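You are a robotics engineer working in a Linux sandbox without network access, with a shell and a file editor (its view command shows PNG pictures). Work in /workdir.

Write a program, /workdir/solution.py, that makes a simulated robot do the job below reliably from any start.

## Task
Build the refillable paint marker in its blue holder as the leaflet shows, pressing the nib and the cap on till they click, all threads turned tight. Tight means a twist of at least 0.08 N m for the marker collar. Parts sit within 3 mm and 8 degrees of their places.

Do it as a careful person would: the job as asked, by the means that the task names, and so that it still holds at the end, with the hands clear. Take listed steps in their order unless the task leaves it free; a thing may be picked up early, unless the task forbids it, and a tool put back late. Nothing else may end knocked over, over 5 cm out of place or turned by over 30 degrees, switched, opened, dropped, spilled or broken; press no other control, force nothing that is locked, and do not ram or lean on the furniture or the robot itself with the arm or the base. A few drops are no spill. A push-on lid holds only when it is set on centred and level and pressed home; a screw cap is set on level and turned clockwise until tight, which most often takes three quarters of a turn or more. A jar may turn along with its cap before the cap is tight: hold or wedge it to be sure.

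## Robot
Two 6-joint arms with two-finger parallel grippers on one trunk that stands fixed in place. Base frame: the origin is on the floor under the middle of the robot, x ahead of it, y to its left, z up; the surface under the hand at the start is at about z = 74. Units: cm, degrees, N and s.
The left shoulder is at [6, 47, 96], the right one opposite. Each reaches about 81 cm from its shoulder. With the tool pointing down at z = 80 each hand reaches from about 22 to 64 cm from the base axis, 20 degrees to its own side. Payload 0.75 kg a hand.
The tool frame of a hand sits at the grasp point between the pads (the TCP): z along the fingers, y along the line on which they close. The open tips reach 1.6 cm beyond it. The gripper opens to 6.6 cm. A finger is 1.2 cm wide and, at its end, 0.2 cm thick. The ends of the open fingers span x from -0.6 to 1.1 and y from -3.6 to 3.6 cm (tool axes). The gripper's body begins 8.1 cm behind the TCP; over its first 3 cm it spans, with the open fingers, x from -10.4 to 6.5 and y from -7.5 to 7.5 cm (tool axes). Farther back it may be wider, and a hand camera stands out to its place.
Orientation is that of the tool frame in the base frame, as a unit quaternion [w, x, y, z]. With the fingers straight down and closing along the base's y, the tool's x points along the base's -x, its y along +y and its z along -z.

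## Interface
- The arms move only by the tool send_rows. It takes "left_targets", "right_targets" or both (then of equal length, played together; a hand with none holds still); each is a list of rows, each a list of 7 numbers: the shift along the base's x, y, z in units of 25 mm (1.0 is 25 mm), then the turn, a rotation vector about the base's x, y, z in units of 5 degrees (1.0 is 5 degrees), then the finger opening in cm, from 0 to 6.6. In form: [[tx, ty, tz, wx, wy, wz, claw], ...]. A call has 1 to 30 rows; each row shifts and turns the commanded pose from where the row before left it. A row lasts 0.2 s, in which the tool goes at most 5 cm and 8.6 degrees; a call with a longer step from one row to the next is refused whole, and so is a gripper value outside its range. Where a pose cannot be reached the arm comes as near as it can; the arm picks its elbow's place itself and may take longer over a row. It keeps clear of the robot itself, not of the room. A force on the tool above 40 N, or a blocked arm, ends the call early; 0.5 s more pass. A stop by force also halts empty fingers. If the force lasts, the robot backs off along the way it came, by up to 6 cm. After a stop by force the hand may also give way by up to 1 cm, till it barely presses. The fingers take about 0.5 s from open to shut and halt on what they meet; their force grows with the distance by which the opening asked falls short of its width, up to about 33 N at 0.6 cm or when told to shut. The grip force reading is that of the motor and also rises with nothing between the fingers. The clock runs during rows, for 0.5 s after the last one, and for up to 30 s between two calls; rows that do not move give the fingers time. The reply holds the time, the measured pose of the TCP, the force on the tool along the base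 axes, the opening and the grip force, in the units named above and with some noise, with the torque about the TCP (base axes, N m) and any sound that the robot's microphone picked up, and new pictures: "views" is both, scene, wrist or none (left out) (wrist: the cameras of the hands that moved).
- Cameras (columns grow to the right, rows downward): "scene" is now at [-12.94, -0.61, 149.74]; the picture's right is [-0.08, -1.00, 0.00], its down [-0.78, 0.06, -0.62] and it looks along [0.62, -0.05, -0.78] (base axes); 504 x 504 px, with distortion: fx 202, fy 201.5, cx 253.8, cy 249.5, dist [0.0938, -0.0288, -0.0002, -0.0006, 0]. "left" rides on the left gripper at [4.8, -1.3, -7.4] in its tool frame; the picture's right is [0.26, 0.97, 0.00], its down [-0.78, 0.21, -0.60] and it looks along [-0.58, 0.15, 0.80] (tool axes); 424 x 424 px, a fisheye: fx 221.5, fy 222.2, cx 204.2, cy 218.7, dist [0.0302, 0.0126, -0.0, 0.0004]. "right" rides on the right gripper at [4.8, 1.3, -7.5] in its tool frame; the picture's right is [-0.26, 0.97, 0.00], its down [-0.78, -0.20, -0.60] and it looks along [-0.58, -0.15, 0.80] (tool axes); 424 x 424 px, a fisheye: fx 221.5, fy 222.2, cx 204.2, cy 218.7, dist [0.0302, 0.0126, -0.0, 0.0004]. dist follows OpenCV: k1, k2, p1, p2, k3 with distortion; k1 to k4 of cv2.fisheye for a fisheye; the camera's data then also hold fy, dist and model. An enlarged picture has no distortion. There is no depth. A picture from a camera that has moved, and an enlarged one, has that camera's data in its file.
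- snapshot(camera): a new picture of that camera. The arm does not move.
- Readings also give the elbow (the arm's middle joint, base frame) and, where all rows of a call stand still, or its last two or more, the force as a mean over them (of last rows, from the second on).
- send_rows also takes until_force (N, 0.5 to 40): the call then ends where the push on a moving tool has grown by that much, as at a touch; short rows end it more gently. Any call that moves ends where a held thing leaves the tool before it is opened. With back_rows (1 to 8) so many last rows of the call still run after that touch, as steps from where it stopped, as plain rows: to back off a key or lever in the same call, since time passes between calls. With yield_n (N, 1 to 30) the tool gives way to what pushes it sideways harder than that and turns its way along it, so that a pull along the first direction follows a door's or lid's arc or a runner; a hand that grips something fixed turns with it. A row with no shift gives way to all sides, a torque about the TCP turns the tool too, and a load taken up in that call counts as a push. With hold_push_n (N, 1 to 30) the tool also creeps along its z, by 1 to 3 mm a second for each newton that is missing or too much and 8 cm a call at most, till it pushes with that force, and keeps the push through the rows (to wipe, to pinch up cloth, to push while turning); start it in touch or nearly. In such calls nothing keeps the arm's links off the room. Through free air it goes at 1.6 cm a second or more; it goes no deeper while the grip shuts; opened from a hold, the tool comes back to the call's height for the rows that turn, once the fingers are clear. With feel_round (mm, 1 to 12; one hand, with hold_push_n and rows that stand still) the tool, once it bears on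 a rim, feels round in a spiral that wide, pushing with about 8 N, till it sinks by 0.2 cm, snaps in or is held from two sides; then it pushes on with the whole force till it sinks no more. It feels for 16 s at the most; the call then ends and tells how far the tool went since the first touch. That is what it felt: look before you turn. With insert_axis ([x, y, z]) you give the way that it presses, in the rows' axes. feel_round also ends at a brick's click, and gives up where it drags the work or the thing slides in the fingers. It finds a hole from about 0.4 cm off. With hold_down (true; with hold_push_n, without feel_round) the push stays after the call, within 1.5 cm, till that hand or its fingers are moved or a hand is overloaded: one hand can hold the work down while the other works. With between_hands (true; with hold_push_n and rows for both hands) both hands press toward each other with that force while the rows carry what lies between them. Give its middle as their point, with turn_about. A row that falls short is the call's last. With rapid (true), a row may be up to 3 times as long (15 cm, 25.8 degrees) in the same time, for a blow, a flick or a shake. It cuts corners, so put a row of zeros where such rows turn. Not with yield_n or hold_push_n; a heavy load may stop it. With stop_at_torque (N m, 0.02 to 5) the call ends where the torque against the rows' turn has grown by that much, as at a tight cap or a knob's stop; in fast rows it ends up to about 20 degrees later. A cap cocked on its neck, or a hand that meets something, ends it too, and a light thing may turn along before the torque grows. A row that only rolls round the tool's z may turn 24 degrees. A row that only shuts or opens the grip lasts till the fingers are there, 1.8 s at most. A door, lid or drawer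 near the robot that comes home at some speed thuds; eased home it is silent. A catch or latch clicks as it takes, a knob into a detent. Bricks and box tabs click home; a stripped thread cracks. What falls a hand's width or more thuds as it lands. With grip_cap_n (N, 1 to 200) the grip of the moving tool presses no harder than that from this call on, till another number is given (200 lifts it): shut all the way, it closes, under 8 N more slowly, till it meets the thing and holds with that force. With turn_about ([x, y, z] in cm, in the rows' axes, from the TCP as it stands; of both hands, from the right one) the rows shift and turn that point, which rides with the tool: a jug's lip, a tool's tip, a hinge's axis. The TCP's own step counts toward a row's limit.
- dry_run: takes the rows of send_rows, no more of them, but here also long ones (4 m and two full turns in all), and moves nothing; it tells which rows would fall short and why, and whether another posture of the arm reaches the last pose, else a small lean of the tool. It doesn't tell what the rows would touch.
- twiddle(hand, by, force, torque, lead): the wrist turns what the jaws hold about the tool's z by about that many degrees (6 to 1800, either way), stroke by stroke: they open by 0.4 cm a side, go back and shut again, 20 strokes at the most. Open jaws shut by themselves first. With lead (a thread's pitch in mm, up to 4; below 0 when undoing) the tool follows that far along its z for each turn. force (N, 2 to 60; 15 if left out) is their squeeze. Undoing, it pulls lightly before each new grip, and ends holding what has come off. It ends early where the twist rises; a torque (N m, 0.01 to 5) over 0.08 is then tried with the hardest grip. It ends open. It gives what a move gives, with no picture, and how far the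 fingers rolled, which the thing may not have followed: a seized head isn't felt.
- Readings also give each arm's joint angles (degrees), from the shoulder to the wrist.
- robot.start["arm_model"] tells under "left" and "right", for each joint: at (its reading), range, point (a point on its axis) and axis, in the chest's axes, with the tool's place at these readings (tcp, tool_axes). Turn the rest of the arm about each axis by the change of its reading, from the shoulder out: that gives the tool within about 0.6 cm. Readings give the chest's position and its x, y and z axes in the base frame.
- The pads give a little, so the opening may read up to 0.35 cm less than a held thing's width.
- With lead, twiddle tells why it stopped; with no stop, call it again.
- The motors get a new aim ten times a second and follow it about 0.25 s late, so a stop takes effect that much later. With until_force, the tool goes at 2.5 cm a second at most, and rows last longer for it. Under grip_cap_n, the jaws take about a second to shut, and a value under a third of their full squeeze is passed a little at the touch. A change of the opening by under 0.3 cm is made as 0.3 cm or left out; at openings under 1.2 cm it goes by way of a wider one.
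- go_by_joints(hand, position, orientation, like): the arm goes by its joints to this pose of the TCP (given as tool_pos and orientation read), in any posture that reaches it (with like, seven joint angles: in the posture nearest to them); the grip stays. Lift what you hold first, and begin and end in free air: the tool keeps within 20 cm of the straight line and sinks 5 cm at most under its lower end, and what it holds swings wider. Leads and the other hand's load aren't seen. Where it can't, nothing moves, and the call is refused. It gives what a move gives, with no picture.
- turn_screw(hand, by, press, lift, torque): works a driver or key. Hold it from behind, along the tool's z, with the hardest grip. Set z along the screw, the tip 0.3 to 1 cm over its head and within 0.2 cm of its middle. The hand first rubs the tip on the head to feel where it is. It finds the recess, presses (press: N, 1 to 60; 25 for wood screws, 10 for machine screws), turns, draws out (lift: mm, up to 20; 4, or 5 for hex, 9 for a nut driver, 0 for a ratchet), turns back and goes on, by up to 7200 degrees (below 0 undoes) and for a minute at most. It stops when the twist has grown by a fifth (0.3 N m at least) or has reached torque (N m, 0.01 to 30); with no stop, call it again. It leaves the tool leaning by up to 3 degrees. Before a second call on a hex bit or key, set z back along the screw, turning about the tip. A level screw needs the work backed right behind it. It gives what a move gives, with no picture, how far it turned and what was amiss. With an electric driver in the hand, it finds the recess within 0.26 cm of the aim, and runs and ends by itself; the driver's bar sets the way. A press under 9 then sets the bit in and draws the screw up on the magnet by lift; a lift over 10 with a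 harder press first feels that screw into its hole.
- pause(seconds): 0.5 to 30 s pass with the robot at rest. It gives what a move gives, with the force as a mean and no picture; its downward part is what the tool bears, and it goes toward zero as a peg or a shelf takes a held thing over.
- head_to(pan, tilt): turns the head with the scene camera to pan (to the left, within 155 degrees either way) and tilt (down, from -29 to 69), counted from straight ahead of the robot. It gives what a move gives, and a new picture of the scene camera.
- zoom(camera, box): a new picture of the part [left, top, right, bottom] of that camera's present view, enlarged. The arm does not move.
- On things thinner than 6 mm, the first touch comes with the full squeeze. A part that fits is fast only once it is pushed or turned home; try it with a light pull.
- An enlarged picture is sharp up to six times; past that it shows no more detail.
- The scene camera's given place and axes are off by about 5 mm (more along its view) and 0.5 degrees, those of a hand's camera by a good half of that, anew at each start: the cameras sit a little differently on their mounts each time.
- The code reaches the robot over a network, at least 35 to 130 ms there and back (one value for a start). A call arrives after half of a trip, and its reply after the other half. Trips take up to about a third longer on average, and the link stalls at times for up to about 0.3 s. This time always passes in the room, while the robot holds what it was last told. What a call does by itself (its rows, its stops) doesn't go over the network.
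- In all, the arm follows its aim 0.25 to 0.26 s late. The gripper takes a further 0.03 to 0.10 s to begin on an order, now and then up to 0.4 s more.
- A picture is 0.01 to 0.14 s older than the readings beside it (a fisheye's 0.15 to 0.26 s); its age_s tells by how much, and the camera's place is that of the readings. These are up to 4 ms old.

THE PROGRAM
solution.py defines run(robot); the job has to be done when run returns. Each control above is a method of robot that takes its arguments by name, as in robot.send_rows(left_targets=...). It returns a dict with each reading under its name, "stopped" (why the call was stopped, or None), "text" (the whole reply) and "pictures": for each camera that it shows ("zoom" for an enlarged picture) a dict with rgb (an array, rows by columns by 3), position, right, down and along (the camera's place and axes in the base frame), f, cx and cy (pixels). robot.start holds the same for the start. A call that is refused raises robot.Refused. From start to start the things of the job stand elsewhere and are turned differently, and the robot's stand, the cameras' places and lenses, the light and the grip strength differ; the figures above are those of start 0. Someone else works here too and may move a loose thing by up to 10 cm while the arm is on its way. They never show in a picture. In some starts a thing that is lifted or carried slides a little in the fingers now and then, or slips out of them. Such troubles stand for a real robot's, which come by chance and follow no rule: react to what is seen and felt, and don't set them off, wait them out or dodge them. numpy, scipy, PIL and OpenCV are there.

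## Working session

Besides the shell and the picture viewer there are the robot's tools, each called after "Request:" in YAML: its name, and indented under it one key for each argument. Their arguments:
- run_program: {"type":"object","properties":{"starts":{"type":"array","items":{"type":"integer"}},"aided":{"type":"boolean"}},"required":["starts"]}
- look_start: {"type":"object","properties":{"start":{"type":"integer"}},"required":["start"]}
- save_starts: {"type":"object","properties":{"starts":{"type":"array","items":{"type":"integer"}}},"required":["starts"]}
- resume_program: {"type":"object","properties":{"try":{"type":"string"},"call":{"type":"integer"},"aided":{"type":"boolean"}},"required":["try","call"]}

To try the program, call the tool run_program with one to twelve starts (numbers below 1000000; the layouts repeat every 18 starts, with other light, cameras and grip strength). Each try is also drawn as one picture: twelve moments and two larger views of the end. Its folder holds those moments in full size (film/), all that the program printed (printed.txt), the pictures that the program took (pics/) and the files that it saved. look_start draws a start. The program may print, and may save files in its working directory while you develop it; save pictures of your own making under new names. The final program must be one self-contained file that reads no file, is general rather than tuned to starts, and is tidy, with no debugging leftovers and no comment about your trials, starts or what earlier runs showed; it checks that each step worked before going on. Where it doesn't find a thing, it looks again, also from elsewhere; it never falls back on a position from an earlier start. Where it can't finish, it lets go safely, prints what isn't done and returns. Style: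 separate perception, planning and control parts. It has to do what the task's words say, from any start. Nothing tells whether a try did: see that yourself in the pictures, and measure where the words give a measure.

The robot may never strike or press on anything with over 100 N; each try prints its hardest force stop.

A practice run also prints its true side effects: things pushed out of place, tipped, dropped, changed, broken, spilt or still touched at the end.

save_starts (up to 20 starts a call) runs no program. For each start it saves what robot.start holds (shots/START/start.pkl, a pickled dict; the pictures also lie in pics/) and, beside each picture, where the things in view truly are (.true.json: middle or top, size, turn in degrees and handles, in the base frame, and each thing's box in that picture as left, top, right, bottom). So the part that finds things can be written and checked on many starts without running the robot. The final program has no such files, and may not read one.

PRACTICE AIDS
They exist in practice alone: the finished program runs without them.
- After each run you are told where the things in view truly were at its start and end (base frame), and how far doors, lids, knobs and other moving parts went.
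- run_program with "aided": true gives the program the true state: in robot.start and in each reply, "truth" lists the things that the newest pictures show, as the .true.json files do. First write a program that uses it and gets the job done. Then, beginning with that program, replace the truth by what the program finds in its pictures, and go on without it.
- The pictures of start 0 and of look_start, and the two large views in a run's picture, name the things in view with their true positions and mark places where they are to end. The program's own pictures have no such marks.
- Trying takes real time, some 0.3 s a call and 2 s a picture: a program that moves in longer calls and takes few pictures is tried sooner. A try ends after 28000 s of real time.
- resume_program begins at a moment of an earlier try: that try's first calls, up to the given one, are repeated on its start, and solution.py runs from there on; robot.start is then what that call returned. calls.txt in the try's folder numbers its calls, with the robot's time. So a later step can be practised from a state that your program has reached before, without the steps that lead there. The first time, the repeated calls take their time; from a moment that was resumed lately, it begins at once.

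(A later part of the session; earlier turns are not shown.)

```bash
        if part is COLLAR:
            self.screw(part)
        elif part in (NIB, CAP) or self.scene.fitted[part] > part.seat + 0.2:
            self.press(part)
        self.scene.fitted[part] = part.seat

    def scene_fitted(self):
        return self.scene.fitted if self.scene else {}

    def free_hands(self):
        """Puts down what is held, opens the fingers and parks the arms."""
        for arm in self.arms.values():
            for _ in range(3):
                try:
                    if arm.holding:
                        self.set_down(arm)
                    arm.load = None
                    if not arm.parked:
                        arm.grip(min(max(arm.opening, arm.width + 0.9), WIDE_OPEN))
                    self.park(arm)
                    break
                except Setback as setback:
                    log('SETBACK freeing', setback)  # dev
                    continue

    # ---- getting a part into the hand

    def fetch(self, part):
        """Gives an arm that holds the part in a way that suits the marker."""
        for _ in range(7):
            if part not in self.scene.loose:
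                raise Setback(f'the {part.name} is not in sight')
            leg = plan_leg(self.scene, self.linkages, part, self.surcharges)
            if leg is None:
                del self.scene.loose[part]
                raise Setback(f'the {part.name} is out of reach')
            log('LEG', part.name, leg.side, leg.cost, 'lean', angle_between(-leg.tool[:3, 2], self.scene.loose[part][:3, 2]), None if leg.goal is None else (leg.goal[:3, 3], leg.goal[:3, 2]))  # dev
            arm = self.use(leg.side)
            tool = self.approach(arm, part, leg.tool)
            if tool is not None:
                self.close_on(arm, part, self.scene.loose[part], tool, part.squeeze)
                pose = self.scene.loose.pop(part)
                arm.load, arm.hold = part, centred(part, inverse(arm.pose) @ pose)
                if leg.goal is None:
                    return arm
                self.set_down(arm, leg.goal)
        raise Setback(f'the {part.name} could not be taken')

    def approach(self, arm, part, tool):
        """Looks closely at a loose part from above the planned grasp. Gives that grasp corrected, if it still suits."""
        scene, pose = self.scene, self.scene.loose[part]
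        above = apply(pose, part.hull)[:, 2].max() - apply(tool, [PAD_X, 0, FINGERTIP])[2] + 3
        opening = opening_for(part) + 1.2
        above += max(1.2 - HeightMap(scene).headroom(shifted(tool, UP * above), opening), 0)
        self.go(arm, shifted(tool, UP * above), opening)
        wide, _ = self.locate(arm)
        view = arm.look_at(apply(pose, part.hull), 1.0)
        fit = sight_loose(view, arm.wood, scene, part, arm.hiders())
        log('loose', part.name, fit.match, part.middle(fit.pose) - part.middle(pose), fit.pose[:3, 2], 'above floor', apply(fit.pose, part.hull)[:, 2].min() - scene.floor(part.middle(fit.pose)))  # dev
        draw(view, [placed(part.solids, fit.pose)], 'loose ' + part.name, arm.hiders())  # dev
        if fit.match < 0.42:
            del scene.loose[part]
            self.note_parts([Search(wide, arm.wood, scene, arm.hiders())], [part])
            return None
        scene.loose[part] = found = right_way_up(part, fit.pose)
        about = apply(pose, UP * part.grips[0][0])
        tool = shifted(turned(tool, aligning(pose[:3, 2], found[:3, 2]), about), apply(found, UP * part.grips[0][0]) - about)
        suits = angle_between(pose[:3, 2], found[:3, 2]) < 15 and np.isfinite(
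            hand_cost(arm.links, HeightMap(scene, part), shifted(tool[None], UP * 0.15), opening_for(part), 3.0)[0])
        return tool if suits else None

    def close_on(self, arm, part, pose, tool, squeeze):
        """Lowers the open fingers round a part and shuts them."""
        above = apply(pose, part.hull)[:, 2].max() - apply(tool, [PAD_X, 0, FINGERTIP])[2] + 0.6
        arm.opening, tip = opening_for(part), np.array([PAD_X, 0, FINGERTIP])
        if arm.pose[2, 3] > tool[2, 3] + above:
            arm.slide(shifted(tool, UP * (above + 0.2)), 0.7)
            arm.settle(shifted(tool, UP * above), 0.15, 0.4, tip, 3)
            arm.slide(tool, 0.4)
        arm.settle(tool, 0.1, 0.09, tip, 4)
        log('  at grasp', twist_between(tool, arm.pose))  # dev
        arm.grip(0, squeeze)
        log('  width', arm.width, arm.reply[arm.side + '_gripper_force'])  # dev
        if not -0.55 < arm.width - part.width < 0.3:
            arm.grip(opening_for(part))
            raise Setback(f'the fingers missed the {part.name}')

    def set_down(self, arm, goal=None):
        """Puts the load down on the board."""
        part = arm.load
        for height in (3.0, 1.2):
            goal = plan_setting_down(self.scene, arm.links, part, arm.hold, goal)
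            if goal is None:
                raise Setback(f'there is no room for the {part.name}')
            self.go(arm, shifted(goal, UP * height) @ inverse(arm.hold))
            if height == 3.0:
                self.locate(arm)
                view = arm.look_at(apply(arm.pose, arm.load_points()), 0.8)
                self.check_load(arm, view)
                draw(view, [placed(part.solids, arm.pose @ arm.hold)], 'setdown ' + part.name, arm.hiders(False))  # dev
        tool, middle = goal @ inverse(arm.hold), part.middle(arm.hold)
        arm.settle(shifted(tool, UP * 0.5), 0.3, 0.15, middle, 3)
        arm.slide(shifted(tool, -UP * 0.1), 0.15, free=False)
        self.scene.loose[part], arm.load = arm.pose @ arm.hold, None
        log('  set down', twist_between(goal, arm.pose @ arm.hold), arm.reply[arm.side + '_wrist_force'])  # dev
        arm.grip(opening_for(part))

    # ---- setting a part into the marker

    def insert(self, arm, part):
        """Sets the load into the marker, lets go and rises to where the camera sees it."""
        scene = self.scene
        turn = plan_seating(scene, arm.links, part, arm.hold)
        if turn is None:
            raise Setback(f'the hold on the {part.name} does not suit the marker')

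        def tool_at(marker, height):
            return marker @ pose_of(UP * height, rot_z(turn)) @ inverse(arm.hold)

        self.go(arm, tool_at(scene.holder, scene.top + 1.6))
        self.locate(arm)
        for aside in self.AIMING_OFF:
            view, marker = self.look_at_marker(arm)
            before = arm.hold
            seen = self.check_load(arm, view)
            draw(view, [placed(part.solids, arm.pose @ arm.hold), carried(scene.marker(), marker)], 'hover ' + part.name, arm.hiders(False))  # dev
            if not seen:
                raise Setback(f'the {part.name} sits askew in the fingers')
            steady = angle_between(before[:3, 2], arm.hold[:3, 2]) < 8 or part is BALL
            aimed = shifted(marker, rot_z(azimuth(arm.pose[:3, 0])) @ np.r_[aside, 0])
            if steady and self.enter(arm, part, aimed, tool_at):
                scene.fitted[part], arm.load = part.rest, None
                arm.grip(part.width + 0.8)
                self.withdraw(arm)
                return
            arm.slide(shifted(arm.pose, UP * (apply(marker, UP * (scene.top + 1.2)) - (arm.pose @ arm.hold)[:3, 3])[2]), 0.4, free=False)
            arm.slide(tool_at(marker, scene.top + 1.2), 0.4, rest=2)
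        raise Setback(f'the {part.name} does not go in')

    def enter(self, arm, part, marker, tool_at):
        """Lowers the load through the marker's mouths; tells whether it is in far enough to be let go."""
        foot, low = arm.hold[:3, 3], release_height(part)

        def place():
            return apply(inverse(marker), (arm.pose @ arm.hold)[:3, 3])

        arm.settle(tool_at(marker, self.scene.top + 0.5), 0.15, 0.2, foot, 3)
        if part is BALL:
            arm.settle(tool_at(marker, low), 0.1, 0.1, foot)
            log('  ball at', place())  # dev
            return np.hypot(*place()[:2]) < 0.25 and arm.holding
        for mouth in part.mouths:
            arm.settle(tool_at(marker, mouth + 0.45), 0.2, 0.15, foot, 3)
            arm.line_up(foot, apply(marker, UP * mouth), 0.05)
            before = place()  # dev
            arm.dip(foot, apply(marker, UP * (mouth - 0.5))[2])
            log('  enter', before, '->', place(), 'IN' if place()[2] < mouth - 0.18 else 'RIM', arm.reply[arm.side + '_wrist_force'])  # dev
            if place()[2] > mouth - 0.18:
                return False
        guided = shifted(marker, marker[:3, :2] @ np.clip(place()[:2], -0.12, 0.12))
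        while place()[2] > low + 0.12:
            before = place()[2]
            arm.slide(tool_at(guided, max(before - 0.6, low)), 0.15, free=False)
            log('  down', place(), arm.reply[arm.side + '_wrist_force'])  # dev
            if place()[2] > before - 0.1:
                break
        view = arm.look_at(apply(arm.pose, arm.load_points()), 0.5)
        self.check_load(arm, view, carried(self.scene.marker(), marker))
        log('  down seen', place())  # dev
        draw(view, [placed(part.solids, arm.pose @ arm.hold), carried(self.scene.marker(), marker)], 'down ' + part.name, arm.hiders(False))  # dev
        return place()[2] < (part.rest + part.mouths[-1]) / 2 + 0.15

    def withdraw(self, arm):
        """Raises the open fingers to just over the marker."""
        tip = apply(arm.pose, [PAD_X, 0, FINGERTIP])
        arm.slide(shifted(arm.pose, UP * (apply(self.scene.holder, UP * (self.scene.top + 1.8)) - tip)[2]), 0.5, free=False, rest=2)

    def check_ball(self, arm):
        """Looks down the barrel for the ball."""
        scene = self.scene
        tool = plan_bore_view(arm.links, HeightMap(scene), arm.mount, apply(scene.holder, UP * (scene.top + 12)))
        self.go(arm, tool, WIDE_OPEN)
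        arm.settle(tool, 0.15, 0.5, arm.mount[:3, 3], 3)
        draw(arm.look_at(apply(scene.holder, UP * scene.top)[None], 1.2), [], 'bore', gamma=0.4)  # dev
        log('ball truth', truth(self, BALL))  # dev

    # ---- making a part fast

    def come_over(self, part, sweeps=(0,)):
        """Brings an arm over a part on the marker. Gives the arm, its grasp and the angle that it can turn it by."""
        scene = self.scene
        plan = plan_clasp(scene, self.linkages, part, self.surcharges, sweeps)
        if plan is None:
            raise Setback(f'the {part.name} on the marker is out of reach')
        arm, tool = self.use(plan[0]), shifted(plan[1], scene.holder[:3, 3])
        self.go(arm, shifted(tool, UP * (scene.top + 1.8 + scene.holder[2, 3] - apply(tool, [PAD_X, 0, FINGERTIP])[2])),
                opening_for(part))
        self.locate(arm)
        log('CLASP', part.name, plan[0], angle_between(-plan[1][:3, 2], UP), plan[2])  # dev
        return arm, plan[1], plan[2]

    def press(self, part):
        """Presses a part home; the nib and the cap have to click."""
        arm, grasp, _ = self.come_over(part)
        snaps, clicked = part in (NIB, CAP), False
        for attempt in range(4):
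            _, pose = self.check_fitted(arm, part)
            over = self.scene.fitted[part] - part.seat
            if over < 0.25 and (clicked or not snaps or attempt == 3):
                return
            tool = shifted(grasp, pose[:3, 3])
            self.close_on(arm, part, pose, tool, 200 if snaps else part.squeeze)
            clicked |= arm.press(apply(inverse(grasp), UP * part.grips[0][0]), 32 if snaps else 8, max(over, 0) + 0.35)
            arm.grip(opening_for(part))
            self.withdraw(arm)
        raise Setback(f'the {part.name} does not go home')

    def screw(self, part):
        """Turns the collar, stroke by stroke, till it is down and the fingers slip on it.

        With this squeeze they slip at about twice the twist that is asked, before the holder would turn."""
        arm, grasp, sweep = self.come_over(part, (4, 6, 9, 12))
        slipped = beyond = 0.0
        for _ in range(int(2400 / sweep)):
            marker, pose = self.check_fitted(arm, part)
            down = self.scene.fitted[part] < part.seat + 0.2
            if down and (slipped >= 120 or beyond > 500 or abs(wrapped(azimuth(marker[:3, 0]) - azimuth(self.scene.holder[:3, 0]), 60)) > 8):
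                self.withdraw(arm)
                return
            centre = pose[:3, 3]
            tool = shifted(grasp, centre)
            self.close_on(arm, part, pose, tool, 16)
            step, twists = sweep / round(sweep / 30), []
            sink = THREAD_PITCH * step / 360 * (not down)
            for k in range(round(sweep / 30)):
                twists.append(arm.wind(shifted(turned(tool, rot_z(-k * step), centre), -UP * (k * sink + 0.03)), centre, step, sink))
            log('  twists', np.array(twists), arm.reply[arm.side + '_wrist_force'])  # dev
            slipped = slipped + sweep if np.mean(twists) > 0.115 else 0
            beyond += sweep * down
            arm.grip(opening_for(part))
            arm.follow([arm.links.joints(turned(tool, rot_z(-a), centre)) for a in np.linspace(sweep, 0, int(sweep / 7) + 1)[1:]], rest=2)
        raise Setback(f'the {part.name} does not get tight')


def run(robot):
    robot = Proxy(robot)  # dev
    job = Job(robot)
    try:
        job.build()
    except Setback as setback:
        print(f"Not done: {', '.join(part.name for part in PARTS if part not in job.done)} ({setback}).")
    job.free_hands()
    report(job)  # dev
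E
python3 - <<'E'
s=open('/workdir/src/25_survey.py').read()
s=s.replace('''def find_leaflet(''','''def follow_holder(view, scene):
    """The holder's present pose: it is loose, so it may have been moved or turned."""
    body, spread = scene.marker(), freedom([0.5, 0.5, 0.001], [0.001, 0.001, 5])
    fit = fit_pose(body, scene.holder, [view], spread, scene.holder[:3, 3], scene.loose_bodies(), (6, 4, 3, 2, 2))
    if fit.match < 0.4:
        middle = slide_to_edges(body, scene.holder, view, scene.holder[:3, 3], 13.0)[:3, 3]
        place = view.at_height(view.project(middle), scene.holder[2, 3])
        fit = best_fit([fit] + [fit_pose(body, pose_of(place, rot_z(turn)), [view], spread, place, reaches=(6, 4, 3, 2, 2))
                                for turn in (0, 20, -20)])
    change = twist_between(scene.holder, fit.pose)
    log('holder', fit.match, change)  # dev
    return fit.pose if fit.match > 0.4 and (np.hypot(*change[:2]) > 0.15 or abs(change[5]) > 2) else scene.holder


def find_leaflet(''')
s=s.replace('''def rest_on_ray(''','''def right_way_up(part, pose):
    """The ring is the same upside down, and the ball every way."""
    if part is BALL:
        return pose_of(part.middle(pose) - UP * part.radius)
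    return turned(pose, from_rotvec(pose[:3, 0] * 180), part.middle(pose)) if part is RING and pose[2, 2] < 0 else pose


def rest_on_ray(''')
s=s.replace("carried(scene.marker(), scene.holder), 2)","carried(scene.marker()[1:], scene.holder), 2)")
s=s.replace("best = Fit(None, 0.15)","best = Fit(None, 0.18)")
s=s.replace("""        return max((self.confirm(part, start) for _, pose in best for start in variants(part, pose)), key=lambda f: f.match)""","""        return best_fit(self.confirm(part, start) for _, pose in best for start in variants(part, pose))""")
s=s.replace("best = max(best, search.confirm(part, expected), key=lambda f: f.match)","best = best_fit([best, search.confirm(part, expected)])")
s=s.replace("best = max(best, search.examine(part, pixel), key=lambda f: f.match)","best = best_fit([best, search.examine(part, pixel)])")
open('/workdir/src/25_survey.py','w').write(s)
s=open('/workdir/src/27_closeup.py').read()
s=s.replace('''def best_fit(fits):
    return max(fits, key=lambda fit: fit.match)


''','')
s=s.replace('''def sight_held(''','''def centred(part, hold):
    """A hold as it is once the shutting fingers have pushed the part to the middle between them."""
    return shifted(hold, [0, -apply(hold, UP * part.grips[0][0])[1], 0])


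def sight_held(''')
open('/workdir/src/27_closeup.py','w').write(s)
s=open('/workdir/src/20_perception.py').read()
s=s.replace('''def freedom(''','''def best_fit(fits):
    return max(fits, key=lambda fit: fit.match)


def freedom(''')
open('/workdir/src/20_perception.py','w').write(s)
s=open('/workdir/dev/overlay.py').read()
s=s.replace("""or (k=='send_rows' and not r['text'].startswith('clock'))""","""or 'reach' in r['text']""").replace("and 'allow' not in a and k not in('zoom','snapshot')","and 'allow' not in a and a!='taken'")
s=s.replace("def log(*a): print(*[round(float(x),3) if isinstance(x,(float,np.floating)) else x for x in a],file=LOG,flush=True)","def log(*a): print(*[round(float(x),2) if isinstance(x,(float,np.floating)) else x for x in a],file=LOG,flush=True)")
s+='''
def truth(job,part):
    try: t=job.robot.T(part.name); return (t['centre'],t['yaw'],t['tilt'])
    except Exception: return None
T0=time.time()
def report(job): log('END',[p.name for p in job.done],job.robot.n,round(time.time()-T0)); print('done',len(job.done),'calls',job.robot.n,'real',round(time.time()-T0),'setbacks',open('log.txt').read().count('SETBACK'),'rims',open('log.txt').read().count('RIM'))
'''
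open('/workdir/dev/overlay.py','w').write(s)
open('/workdir/build.py','w').write('''import sys,glob,re
text=''.join(open(f).read() for f in sorted(glob.glob('/workdir/src/*.py')))
open('/workdir/dev/prod.py','w').write(text)
if len(sys.argv)>1: text+='\\n'+open('/workdir/dev/overlay.py').read()+'\\n'+''.join(open(f).read() for f in sys.argv[1:] if f!='dev')
else: text=''.join(l for l in text.splitlines(True) if not l.rstrip().endswith('# dev'))
open('/workdir/solution.py','w').write(text)
''')
E
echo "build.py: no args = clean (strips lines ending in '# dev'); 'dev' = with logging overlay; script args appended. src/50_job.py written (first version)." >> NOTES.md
python3 build.py dev; python3 -m pyflakes solution.py 2>/dev/null | head; export OMP_NUM_THREADS=1; python3 tmp/f.py 6 2
```

```text
[ 6.   47.   95.98]
 2 | barr l50/3.5 | ball r30/0.1 | valv l20/0.3 | foam r20/0.1 | coll r100/8.7>L r50/2.5 [r20 120] | nib r20/0.7 [r20 0] | cap r90/6.4>L r40/2.2 [r20 0] 8
 6 | barr r20/0.1 | ball r20/0.0 | valv r20/0.0 | foam NONE | coll r10/0.1 [r10 120] | nib r10/0.2 [r10 0] | cap l40/1.1 [r10 0] 4
```

```bash
cd /workdir && ls && wc -l src/*.py && cat build.py
```

```text
build.py
dev
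mont.py
pics
runs
shots
solution.py
src
start0
tmp
   114 src/00_geometry.py
   374 src/10_models.py
   221 src/20_perception.py
   248 src/25_survey.py
    67 src/27_closeup.py
   264 src/30_planning.py
   219 src/40_control.py
   462 src/50_job.py
  1969 total
import sys,glob,re
text=''.join(open(f).read() for f in sorted(glob.glob('/workdir/src/*.py')))
open('/workdir/dev/prod.py','w').write(text)
if len(sys.argv)>1: text+='\n'+open('/workdir/dev/overlay.py').read()+'\n'+''.join(open(f).read() for f in sys.argv[1:] if f!='dev')
else: text=''.join(l for l in text.splitlines(True) if not l.rstrip().endswith('# dev'))
open('/workdir/solution.py','w').write(text)
```

```bash
cd /workdir && cat src/00_geometry.py src/10_models.py
```

```text
"""Builds the refillable paint marker in its holder.

Parts of this file: geometry, models, perception, planning, control, the job.
Units are cm, degrees, N and s. A pose is a 4 x 4 matrix.
"""
from dataclasses import dataclass, field
from functools import cache

import cv2
import numpy as np
from scipy.optimize import least_squares
from scipy.spatial import ConvexHull
from scipy.spatial.transform import Rotation

# ======================================================================
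# Geometry
# ======================================================================

UP = np.array([0.0, 0.0, 1.0])


def unit(v):
    v = np.asarray(v, float)
    return v / (np.linalg.norm(v, axis=-1, keepdims=True) + 1e-12)


def axis_rotation(angle, i, j):
    """The turn that takes axis i toward axis j; an array of angles gives an array of matrices."""
    angle = np.radians(angle)
    matrix = np.zeros(np.shape(angle) + (3, 3)) + np.eye(3)
    matrix[..., i, i] = matrix[..., j, j] = np.cos(angle)
    matrix[..., j, i], matrix[..., i, j] = np.sin(angle), -np.sin(angle)
    return matrix


def rot_y(angle):
    return axis_rotation(angle, 2, 0)


def rot_z(angle):
    return axis_rotation(angle, 0, 1)


def from_rotvec(vector):
    return cv2.Rodrigues(np.radians(np.asarray(vector, float)))[0]


def to_rotvec(matrix):
    return np.degrees(Rotation.from_matrix(matrix).as_rotvec())


def pose_of(position=(0, 0, 0), rotation=np.eye(3)):
    pose = np.zeros(np.broadcast_shapes(np.shape(position)[:-1], np.shape(rotation)[:-2]) + (4, 4))
    pose[..., :3, :3], pose[..., :3, 3], pose[..., 3, 3] = rotation, position, 1
    return pose


def inverse(pose):
    return np.linalg.inv(pose)


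def apply(pose, points):
    return np.asarray(points, float) @ pose[:3, :3].T + pose[:3, 3]


def shifted(pose, shift):
    return pose_of(pose[..., :3, 3] + shift, pose[..., :3, :3])


def turned(pose, rotation, about):
    return pose_of(about - rotation @ about, rotation) @ pose


def moved(pose, twist, about):
    """The pose turned about a point and shifted; the twist is the shift followed by the rotation vector."""
    return shifted(turned(pose, from_rotvec(twist[3:]), about), twist[:3])


def twist_between(start, end):
    return np.r_[end[:3, 3] - start[:3, 3], to_rotvec(end[:3, :3] @ start[:3, :3].T)]


def raised(pose, height):
    """The pose moved along its own z."""
    return shifted(pose, pose[..., :3, 2] * height)


def angle_between(a, b):
    return float(np.degrees(np.arccos(np.clip(unit(a) @ unit(b), -1, 1))))


def aligning(a, b):
    """The smallest rotation that takes direction a to direction b."""
    return from_rotvec(unit(np.cross(a, b)) * angle_between(a, b))


def azimuth(v):
    return np.degrees(np.arctan2(v[..., 1], v[..., 0]))


def heading(angle):
    return rot_z(angle)[..., 0]


def wrapped(angle, period=360.0):
    return (angle + period / 2) % period - period / 2


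def flat_distance(a, b):
    return float(np.hypot(a[0] - b[0], a[1] - b[1]))


def grid_points(*spans):
    return np.stack(np.meshgrid(*(np.linspace(*span) for span in spans)), axis=-1).reshape(-1, len(spans))


# ======================================================================
# Models: shapes of the things and of the robot
# ======================================================================

class Solid:
    """A round or six-sided solid about the z axis.

    Its profile runs from the foot outward, up and inward again. Each point of it is
    (radius, height, whether an edge shows there, colour of the face that follows)."""
    CELL = 0.02
    FLATS = heading(np.array([30.0, 90.0, 150.0]))[:, :2]

    def __init__(self, profile, hexagon=False):
        self.hexagon = hexagon
        self.rz = np.array([p[:2] for p in profile], float)
        self.marked = [p[2] for p in profile]
        self.colours = [p[3] for p in profile]
        step = np.roll(self.rz, -1, axis=0) - self.rz
        self.lengths = np.linalg.norm(step, axis=1)
        self.normals = unit(np.c_[step[:, 1], -step[:, 0]])
        self.low, self.high = self.rz[:, 1].min(), self.rz[:, 1].max()
        self.radius = self.rz[:, 0].max() * (1.155 if hexagon else 1)
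        cells = np.round((self.rz - [0, self.low]) / self.CELL).astype(np.int32) + [0, 2]
        grid = np.zeros(cells.max(axis=0)[::-1] + 4, np.uint8)
        cv2.fillPoly(grid, [cells], 1)
        self.grid = cv2.erode(grid, np.ones((3, 3), np.uint8)) > 0
        self.hull = np.concatenate([self.ring(r, z, np.arange(18) * np.pi / 9)[0] for r, z in self.rz])
        self.shell = np.concatenate([
            self.ring(r, z, np.linspace(0, 2 * np.pi, int(r * 45) + 2))[0]
            for start, run, length in zip(self.rz, step, self.lengths)
            for r, z in np.linspace(start, start + run, int(length * 7) + 2)])

    def contains(self, points):
        flat = points[..., :2]
        r = np.abs(flat @ self.FLATS.T).max(axis=-1) if self.hexagon else np.hypot(flat[..., 0], flat[..., 1])
        column = np.minimum(r / self.CELL + 0.5, self.grid.shape[1] - 1).astype(int)
        row = np.clip((points[..., 2] - self.low) / self.CELL + 2.5, 0, self.grid.shape[0] - 1).astype(int)
        return self.grid[row, column]

    def hides(self, points, eye):
        rays = unit(eye - points)
        to_middle = np.array([0, 0, (self.low + self.high) / 2]) - points
        along = (to_middle * rays).sum(axis=1)
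        chord = self.radius ** 2 + (self.high - self.low) ** 2 / 4 - (to_middle ** 2).sum(axis=1) + along ** 2
        half = np.sqrt(np.maximum(chord, 0))
        near = (chord > 0) & (along + half > 0)
        hidden = np.zeros(len(points), bool)
        if near.any():
            first, last = np.maximum(along - half, 0.05)[near], (along + half)[near]
            t = first[:, None] + (last - first)[:, None] * np.linspace(0, 1, 70) ** 1.3
            hidden[near] = self.contains(points[near, None] + t[..., None] * rays[near, None]).any(axis=1)
        return hidden

    def ring(self, r, z, angles):
        """Points round the solid, with the outward and the running direction at each."""
        facing = np.floor(angles / (np.pi / 3)) * np.pi / 3 + np.pi / 6 if self.hexagon else angles
        out = np.stack([np.cos(facing), np.sin(facing), 0 * facing], axis=1)
        run = np.stack([-out[:, 1], out[:, 0], 0 * facing], axis=1)
        return out * r + run * (r * np.tan(angles - facing))[:, None] + UP * z, out, run

    def faces_eye(self, k, points, out, eye):
        return ((eye - points) * (out * self.normals[k, 0] + UP * self.normals[k, 1])).sum(axis=1) > 0

    def edges(self, eye, spacing):
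        """Points and directions of the edges turned to the eye, and whether each lies on an outline."""
        found = []
        for k, (r, z) in enumerate(self.rz):
            if r > 0:
                count = 6 * max(2, int(r * 1.05 / spacing))
                points, out, run = self.ring(r, z, (np.arange(count) + 0.5) * 2 * np.pi / count)
                before, after = (self.faces_eye(j, points, out, eye) for j in (k - 1, k))
                keep = (before | after) if self.marked[k] else (before ^ after)
                found.append((points[keep], run[keep], (before ^ after)[keep]))
            r2, z2 = self.rz[(k + 1) % len(self.rz)]
            count = int(self.lengths[k] / spacing + 0.5)
            if self.normals[k, 0] == 0 or r + r2 == 0 or count == 0:
                continue
            for angle, outline in self.seams(k, eye):
                ends = [self.ring(a, b, np.array([angle]))[0][0] for a, b in ((r, z), (r2, z2))]
                points = ends[0] + np.outer((np.arange(count) + 0.5) / count, ends[1] - ends[0])
                found.append((points, np.tile(unit(ends[1] - ends[0]), (count, 1)), np.full(count, outline)))
        return [np.concatenate(x) for x in zip(*found)]

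    def skin(self, eye, spacing):
        """Points on the faces turned to the eye, and their colours."""
        points, colours = [], []
        for k, (start, end) in enumerate(zip(self.rz, np.roll(self.rz, -1, axis=0))):
            rows = max(1, int(self.lengths[k] / spacing + 0.5)) * (self.lengths[k] > 0.11)
            for row in range(rows):
                r, z = start + (end - start) * (row + 0.5) / rows
                count = int(2 * np.pi * r / spacing)
                ring, out, _ = self.ring(r, z, (np.arange(count) + row / 2) * 2 * np.pi / max(count, 1))
                square = (unit(eye - ring) * (out * self.normals[k, 0] + UP * self.normals[k, 1])).sum(axis=1) > 0.4
                points.append(ring[square])
                colours += [self.colours[k]] * square.sum()
        return np.concatenate(points), np.array(colours)

    def seams(self, k, eye):
        """Angles round the axis at which face k shows a lengthwise edge."""
        (r, z), (nr, nz) = self.rz[k], self.normals[k]
        if self.hexagon:
            seen = self.faces_eye(k, *self.ring(r, z, (np.arange(6) + 0.5) * np.pi / 3)[:2], eye)
            return [(j * np.pi / 3, seen[j - 1] ^ seen[j]) for j in range(6) if seen[j - 1] or seen[j]]
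        c = (nr * r - nz * (eye[2] - z)) / (nr * np.hypot(eye[0], eye[1]) + 1e-9)
        if nr < 0 or abs(c) >= 1:
            return []
        return [(np.arctan2(eye[1], eye[0]) + s * np.arccos(c), True) for s in (1, -1)]


class Block:
    """A convex body given by its corners."""

    def __init__(self, corners):
        self.corners = np.array(corners, float)
        hull = ConvexHull(self.corners)
        self.planes = hull.equations
        self.creases = [(np.intersect1d(hull.simplices[i], hull.simplices[j]), i, j)
                        for i, near in enumerate(hull.neighbors) for j in near
                        if i < j and self.planes[i, :3] @ self.planes[j, :3] < 0.99]
        self.hull = np.concatenate([np.linspace(*self.corners[ends], 8) for ends, _, _ in self.creases])

    def hides(self, points, eye):
        depth = points @ self.planes[:, :3].T + self.planes[:, 3] + 0.01
        rate = (eye - points) @ self.planes[:, :3].T
        t = -depth / np.where(np.abs(rate) < 1e-9, 1e-9, rate)
        return np.where(rate < 0, t, 0).max(axis=1) < np.where(rate >= 0, t, 1).min(axis=1)

    def edges(self, eye, spacing):
        seen = self.planes[:, :3] @ eye + self.planes[:, 3] > 0
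        found = []
        for ends, i, j in self.creases:
            a, b = self.corners[ends]
            count = int(np.clip(np.linalg.norm(b - a) / spacing, 1, 80))
            if seen[i] or seen[j]:
                found.append((a + np.outer((np.arange(count) + 0.5) / count, b - a),
                              np.tile(unit(b - a), (count, 1)), np.full(count, seen[i] ^ seen[j])))
        return [np.concatenate(x) for x in zip(*found)]


def box(xs, ys, zs):
    return Block([(x, y, z) for x in xs for y in ys for z in zs])


def lathe(colour, *profile, hexagon=False):
    """A solid from points (radius, height), each with, if need be, SMOOTH and another colour from there on."""
    points = []
    for r, z, *more in profile:
        colour = next((m for m in more if m != SMOOTH), colour)
        points.append((r, z, SMOOTH not in more, colour))
    return Solid(points, hexagon)


SMOOTH = 'smooth'


def lying(direction):
    """The turn of a part that lies on its side with its top toward this direction."""
    return rot_z(direction) @ rot_y(90) @ rot_z(30)


@dataclass(eq=False)
class Part:
    """A part stands on its foot. In the marker, heights are those of that foot above the board: the part
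    meets narrow openings at its mouths, comes to rest by its own weight at rest and is home at its seat.

    A grip is (height on the part, how far the fingertips reach past that point)."""
    name: str
    solids: list
    mouths: tuple = ()
    rest: float = 0.0
    seat: float = 0.0
    grips: tuple = ()
    width: float = 0.0
    squeeze: float = 200
    stands_well: bool = True

    def __post_init__(self):
        self.height = max(s.high for s in self.solids)
        self.radius = max(s.rz[:, 0].max() for s in self.solids)
        self.hull = np.concatenate([s.hull for s in self.solids])

    def middle(self, pose):
        return apply(pose, UP * self.height / 2)

    def resting(self, rotation, place):
        """The pose in which the part, turned like this, rests on a floor with its middle over the place."""
        offset = -rotation[:, 2] * self.height / 2
        return pose_of(place + np.r_[offset[:2], -(self.hull @ rotation[2]).min()], rotation)


BARREL = Part('barrel', [
    lathe('black', (0, 0), (1.40, 0), (1.40, 2.38), (0, 2.38), hexagon=True),
    lathe('black', (0, 1), (1.385, 1), (1.385, 3.2, 'pink'), (1.385, 3.4, 'black'), (1.385, 7.38, 'pink'),
          (1.385, 7.8, 'black'), (1.385, 8.45), (1.04, 8.5, SMOOTH), (1.04, 9.9, SMOOTH), (0.9, 9.9),
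          (0.9, 2, SMOOTH), (0, 2))],
    mouths=(3.82,), rest=1.59, seat=1.59, grips=((7.0, 0.8), (7.0, 0.3)), width=2.77)
BALL = Part('ball', [
    lathe('steel', *[(0.6 * np.sin(a) * (0.1 < a < 3.1), 0.6 - 0.6 * np.cos(a), SMOOTH) for a in np.linspace(0, np.pi, 17)])],
    rest=11.2, seat=2.0, grips=((0.6, 0.22),), width=1.2, squeeze=10, stands_well=False)
VALVE = Part('valve', [
    lathe('white', (0, 0), (0.5, 0), (0.79, 0.61, SMOOTH), (0.79, 2.2, SMOOTH), (1.01, 2.2), (1.01, 2.9, SMOOTH),
          (0.9, 3.0, SMOOTH), (0.295, 3.0, 'blue'), (0.295, 3.87, SMOOTH), (0.19, 4.0, SMOOTH), (0, 4.0))],
    mouths=(11.1,), rest=9.29, seat=9.29, grips=((2.6, 0.3),), width=2.02, stands_well=False)
RING = Part('foam ring', [
    lathe('yellow', (0.45, 0), (0.76, 0), (0.76, 0.91), (0.45, 0.91), (0.37, 0.83, 'dark yellow'), (0.37, 0.08, 'yellow'))],
    mouths=(13.25,), rest=12.29, seat=12.29, grips=((0.55, 0.25),), width=1.52, squeeze=3)
COLLAR = Part('collar', [
    lathe('grey', (1.1, 0), (1.42, 0), (1.42, 1.58), (1.255, 1.6, SMOOTH), (1.255, 3.19), (0.98, 3.19),
          (0.98, 4.5), (0.615, 4.5), (0.51, 4.4, 'dark grey'), (0.51, 3.0, SMOOTH), (1.1, 2.8, SMOOTH))],
    mouths=(12.3,), rest=11.05, seat=10.15, grips=((1.0, 0.55), (1.0, 0.25)), width=2.84)
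NIB = Part('nib', [
    lathe('felt', (0, 0), (0.39, 0), (0.48, 0.1, SMOOTH), (0.48, 2.63, SMOOTH), (0.375, 3.07, SMOOTH),
          (0.15, 3.3, SMOOTH), (0, 3.3))],
    mouths=(14.55,), rest=13.44, seat=13.29, grips=((2.2, 0.4), (2.2, 0.15)), width=0.96, stands_well=False)
CAP = Part('cap', [
    lathe('pink', (1.3, 0), (1.51, 0), (1.51, 5.42), (1.35, 5.6), (0, 5.6), (0, 5.3, 'dark pink'), (1.3, 5.3, SMOOTH))],
    mouths=(13.35,), rest=12.0, seat=11.7, grips=((3.4, 0.8), (3.4, 0.3)), width=3.02)
PARTS = [BARREL, BALL, VALVE, RING, COLLAR, NIB, CAP]
THREAD_PITCH = 0.3

# The holder's frame has its origin on the board, x away from the robot and z up.
HOLDER = [lathe('navy', (0, 0), (5.21, 0), (5.21, 1.38, SMOOTH), (5.05, 1.6, SMOOTH), (0, 1.6)),
          lathe('navy', (0, 1), (1.83, 1, SMOOTH), (1.83, 1.61), (1.83, 3.82), (1.46, 3.82), (1.46, 1.2, SMOOTH),
                (0, 1.2), hexagon=True)]
BOARD_X, BOARD_Y, BOARD_THICKNESS = (-18.0, 8.0), (-22.5, 22.5), 1.2
BOARD = box(BOARD_X, BOARD_Y, (-BOARD_THICKNESS, 0))
PEDESTAL_PLACE, PEDESTAL_SEAT = (-12.0, 14.0), 1.0
STANDS = [(lathe('wood', (hole, 0), (radius, 0), (radius, height), (hole, height)), pose_of([x, y, 0]))
          for x, y, hole, radius, height in ((-5, 19, 0.85, 1.65, 2.4), (-5, -19, 0.5, 1.3, 1.6),
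                                             (*PEDESTAL_PLACE, 0.45, 0.8, 1.2))]

# The leaflet's frame has its origin in the middle of its lower edge, y along that edge and z up the sheet.
LEAFLET_WIDTH, LEAFLET_LENGTH, LEAFLET_LEAN = 42.0, 29.7, 28.0
LEAFLET = box((-0.6, 3.0), (-LEAFLET_WIDTH / 2 - 1.2, LEAFLET_WIDTH / 2 + 1.2), (-0.3, LEAFLET_LENGTH + 1))

PLATE_EDGE, PLATE_TOP = 19.5, 84.0


def placed(solids, pose=np.eye(4)):
    """A body is a list of solids, each with its pose."""
    return [(solid, pose) for solid in solids]


def carried(body, pose):
    return [(solid, pose @ own) for solid, own in body]


@dataclass
class Scene:
    """What is known of the things on the table. Loose parts have poses, fitted ones heights in the marker."""
    board: np.ndarray
    holder: np.ndarray
    leaflet: np.ndarray = None
    loose: dict = field(default_factory=dict)
    fitted: dict = field(default_factory=dict)

    @property
    def table(self):
        return self.board[2, 3] - BOARD_THICKNESS

    def on_board(self, points):
        x, y, _ = np.moveaxis(apply(inverse(self.board), points), -1, 0)
        return (x > BOARD_X[0]) & (x < BOARD_X[1]) & (y > BOARD_Y[0]) & (y < BOARD_Y[1])

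    def floor(self, points):
        """The height at which a thing rests at these points."""
        def near(pose, radius):
            return np.linalg.norm((points - pose[:3, 3])[..., :2], axis=-1) < radius

        return (self.table + BOARD_THICKNESS * self.on_board(points) + HOLDER[0].high * near(self.holder, HOLDER[0].radius)
                + PEDESTAL_SEAT * near(self.board @ STANDS[-1][1], STANDS[-1][0].radius))

    def marker(self, but=None):
        """The holder with what has been built in it, in the holder's frame."""
        return placed(HOLDER) + [pair for part, height in self.fitted.items() if part not in (but, BALL)
                                 for pair in placed(part.solids, pose_of(UP * height))]

    def fixtures(self):
        """The body of the board with its stands and of the marker."""
        return carried(placed([BOARD]) + STANDS, self.board) + carried(self.marker(), self.holder)

    def surroundings(self, but=None):
        """Everything that may hide a part."""
        return self.fixtures() + self.loose_bodies(but) + placed([] if self.leaflet is None else [LEAFLET], self.leaflet)

    def loose_bodies(self, but=None):
        return [pair for part, pose in self.loose.items() if part is not but for pair in placed(part.solids, pose)]

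    @property
    def top(self):
        """The height of the marker above the board."""
        return max(solid.high + pose[2, 3] for solid, pose in self.marker())


FINGERTIP, PAD_X = 1.56, 0.35


def finger(side, opening, back=-3.5, margin=0.0):
    """One finger in the tool frame, from its tip to the given z."""
    tip = [(PAD_X + s * (0.494 + margin), y, FINGERTIP + margin) for s in (-1, 1) for y in (-margin, 0.188 + margin)]
    root = [(PAD_X + s * (w + margin), y, -3.5) for s in (-1, 1)
            for w, y in ((2.305, 0.504 - margin), (1.514, 2.364 + margin))]
    tip, root = np.array(tip), np.array(root)
    root = tip + (root - tip) * (FINGERTIP - back) / (FINGERTIP + 3.5)
    return Block((np.r_[tip, root] + [0, opening / 2, 0]) * [1, side, 1])


class Linkage:
    """The links of one arm, and how its joint readings map to the true pose of the tool.

    Joints are taken in the order waist, shoulder, elbow, forearm roll, wrist pitch, tool roll."""
    UPPER_ARM, FOREARM, HAND = np.array([5.955, 0, 30.0]), 30.0, 19.97
    ERROR_SPREAD = np.r_[[3.0] * 6, [1.0] * 3, [0.3] * 2, [1.0] * 2, [0.08] * 3, [0.3] * 3]

    def __init__(self, shoulder):
        self.shoulder = np.array(shoulder, float)
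        self.sightings = []
        self.set_errors(np.zeros(len(self.ERROR_SPREAD)))

    def set_errors(self, errors):
        self.errors = errors
        self.base = moved(np.eye(4), np.r_[errors[6:11], 0], self.shoulder)
        self.flange = moved(np.eye(4), errors[13:], np.zeros(3))

    def nominal_pose(self, q):
        upper = rot_z(q[..., 0]) @ rot_y(q[..., 1])
        fore = upper @ rot_y(q[..., 2])
        tool = fore @ rot_z(q[..., 3]) @ rot_y(q[..., 4]) @ rot_z(q[..., 5])
        return pose_of(self.shoulder + upper @ self.UPPER_ARM + fore[..., 2] * self.FOREARM
                       + tool[..., 2] * self.HAND, tool)

    def nominal_joints(self, pose):
        """Joints with the elbow up and the wrist bent forward; a pose out of reach gives a straight elbow."""
        wrist = pose[..., :3, 3] - pose[..., :3, 2] * self.HAND - self.shoulder
        out, up = np.hypot(wrist[..., 0], wrist[..., 1]), wrist[..., 2]
        upper, crank = np.linalg.norm(self.UPPER_ARM), np.arctan2(self.UPPER_ARM[0], self.UPPER_ARM[2])
        bend = np.arccos(np.clip((out ** 2 + up ** 2 - upper ** 2 - self.FOREARM ** 2)
                                 / (2 * upper * self.FOREARM), -1, 1))
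        lean = np.arctan2(out, up) - np.arctan2(self.FOREARM * np.sin(bend), upper + self.FOREARM * np.cos(bend))
        waist, shoulder, elbow = azimuth(wrist), np.degrees(lean - crank), np.degrees(bend + crank)
        hand = rot_y(-shoulder - elbow) @ rot_z(-waist) @ pose[..., :3, :3]
        return np.stack([waist, shoulder, elbow, azimuth(hand[..., 2]),
                         np.degrees(np.arccos(np.clip(hand[..., 2, 2], -1, 1))),
                         np.degrees(np.arctan2(hand[..., 2, 1], -hand[..., 2, 0]))], axis=-1)

    def offsets(self, q):
        upper, fore = np.sin(np.radians(q[..., 1])), np.sin(np.radians(q[..., 1] + q[..., 2]))
        offsets = np.zeros(q.shape) + self.errors[:6]
        offsets[..., 1] += self.errors[11] * (upper + 0.6 * fore)
        offsets[..., 2] += self.errors[12] * fore
        return offsets

    def pose(self, q):
        return self.base @ self.nominal_pose(q + self.offsets(q)) @ self.flange

    def joints(self, pose):
        true = self.nominal_joints(inverse(self.base) @ pose @ inverse(self.flange))
        return true - self.offsets(true - self.offsets(true))

    def learn(self, q, seen, doubt):
        """Takes in that the tool was seen at this pose while the joints read q."""
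        self.sightings.append((q, seen, np.hypot(2 * doubt, np.repeat([0.08, 0.2], 3))))
        readings, poses, doubts = (np.array(x) for x in zip(*self.sightings))

        def misfit(errors):
            self.set_errors(errors)
            model = self.pose(readings)
            turn = to_rotvec(model[:, :3, :3] @ poses[:, :3, :3].transpose(0, 2, 1))
            miss = np.c_[(model - poses)[:, :3, 3], turn] / doubts
            return np.r_[miss.ravel() / (1 + (miss.ravel() / 3) ** 2) ** 0.25, errors / self.ERROR_SPREAD]

        self.set_errors(least_squares(misfit, self.errors, x_scale=self.ERROR_SPREAD, max_nfev=30).x)
```

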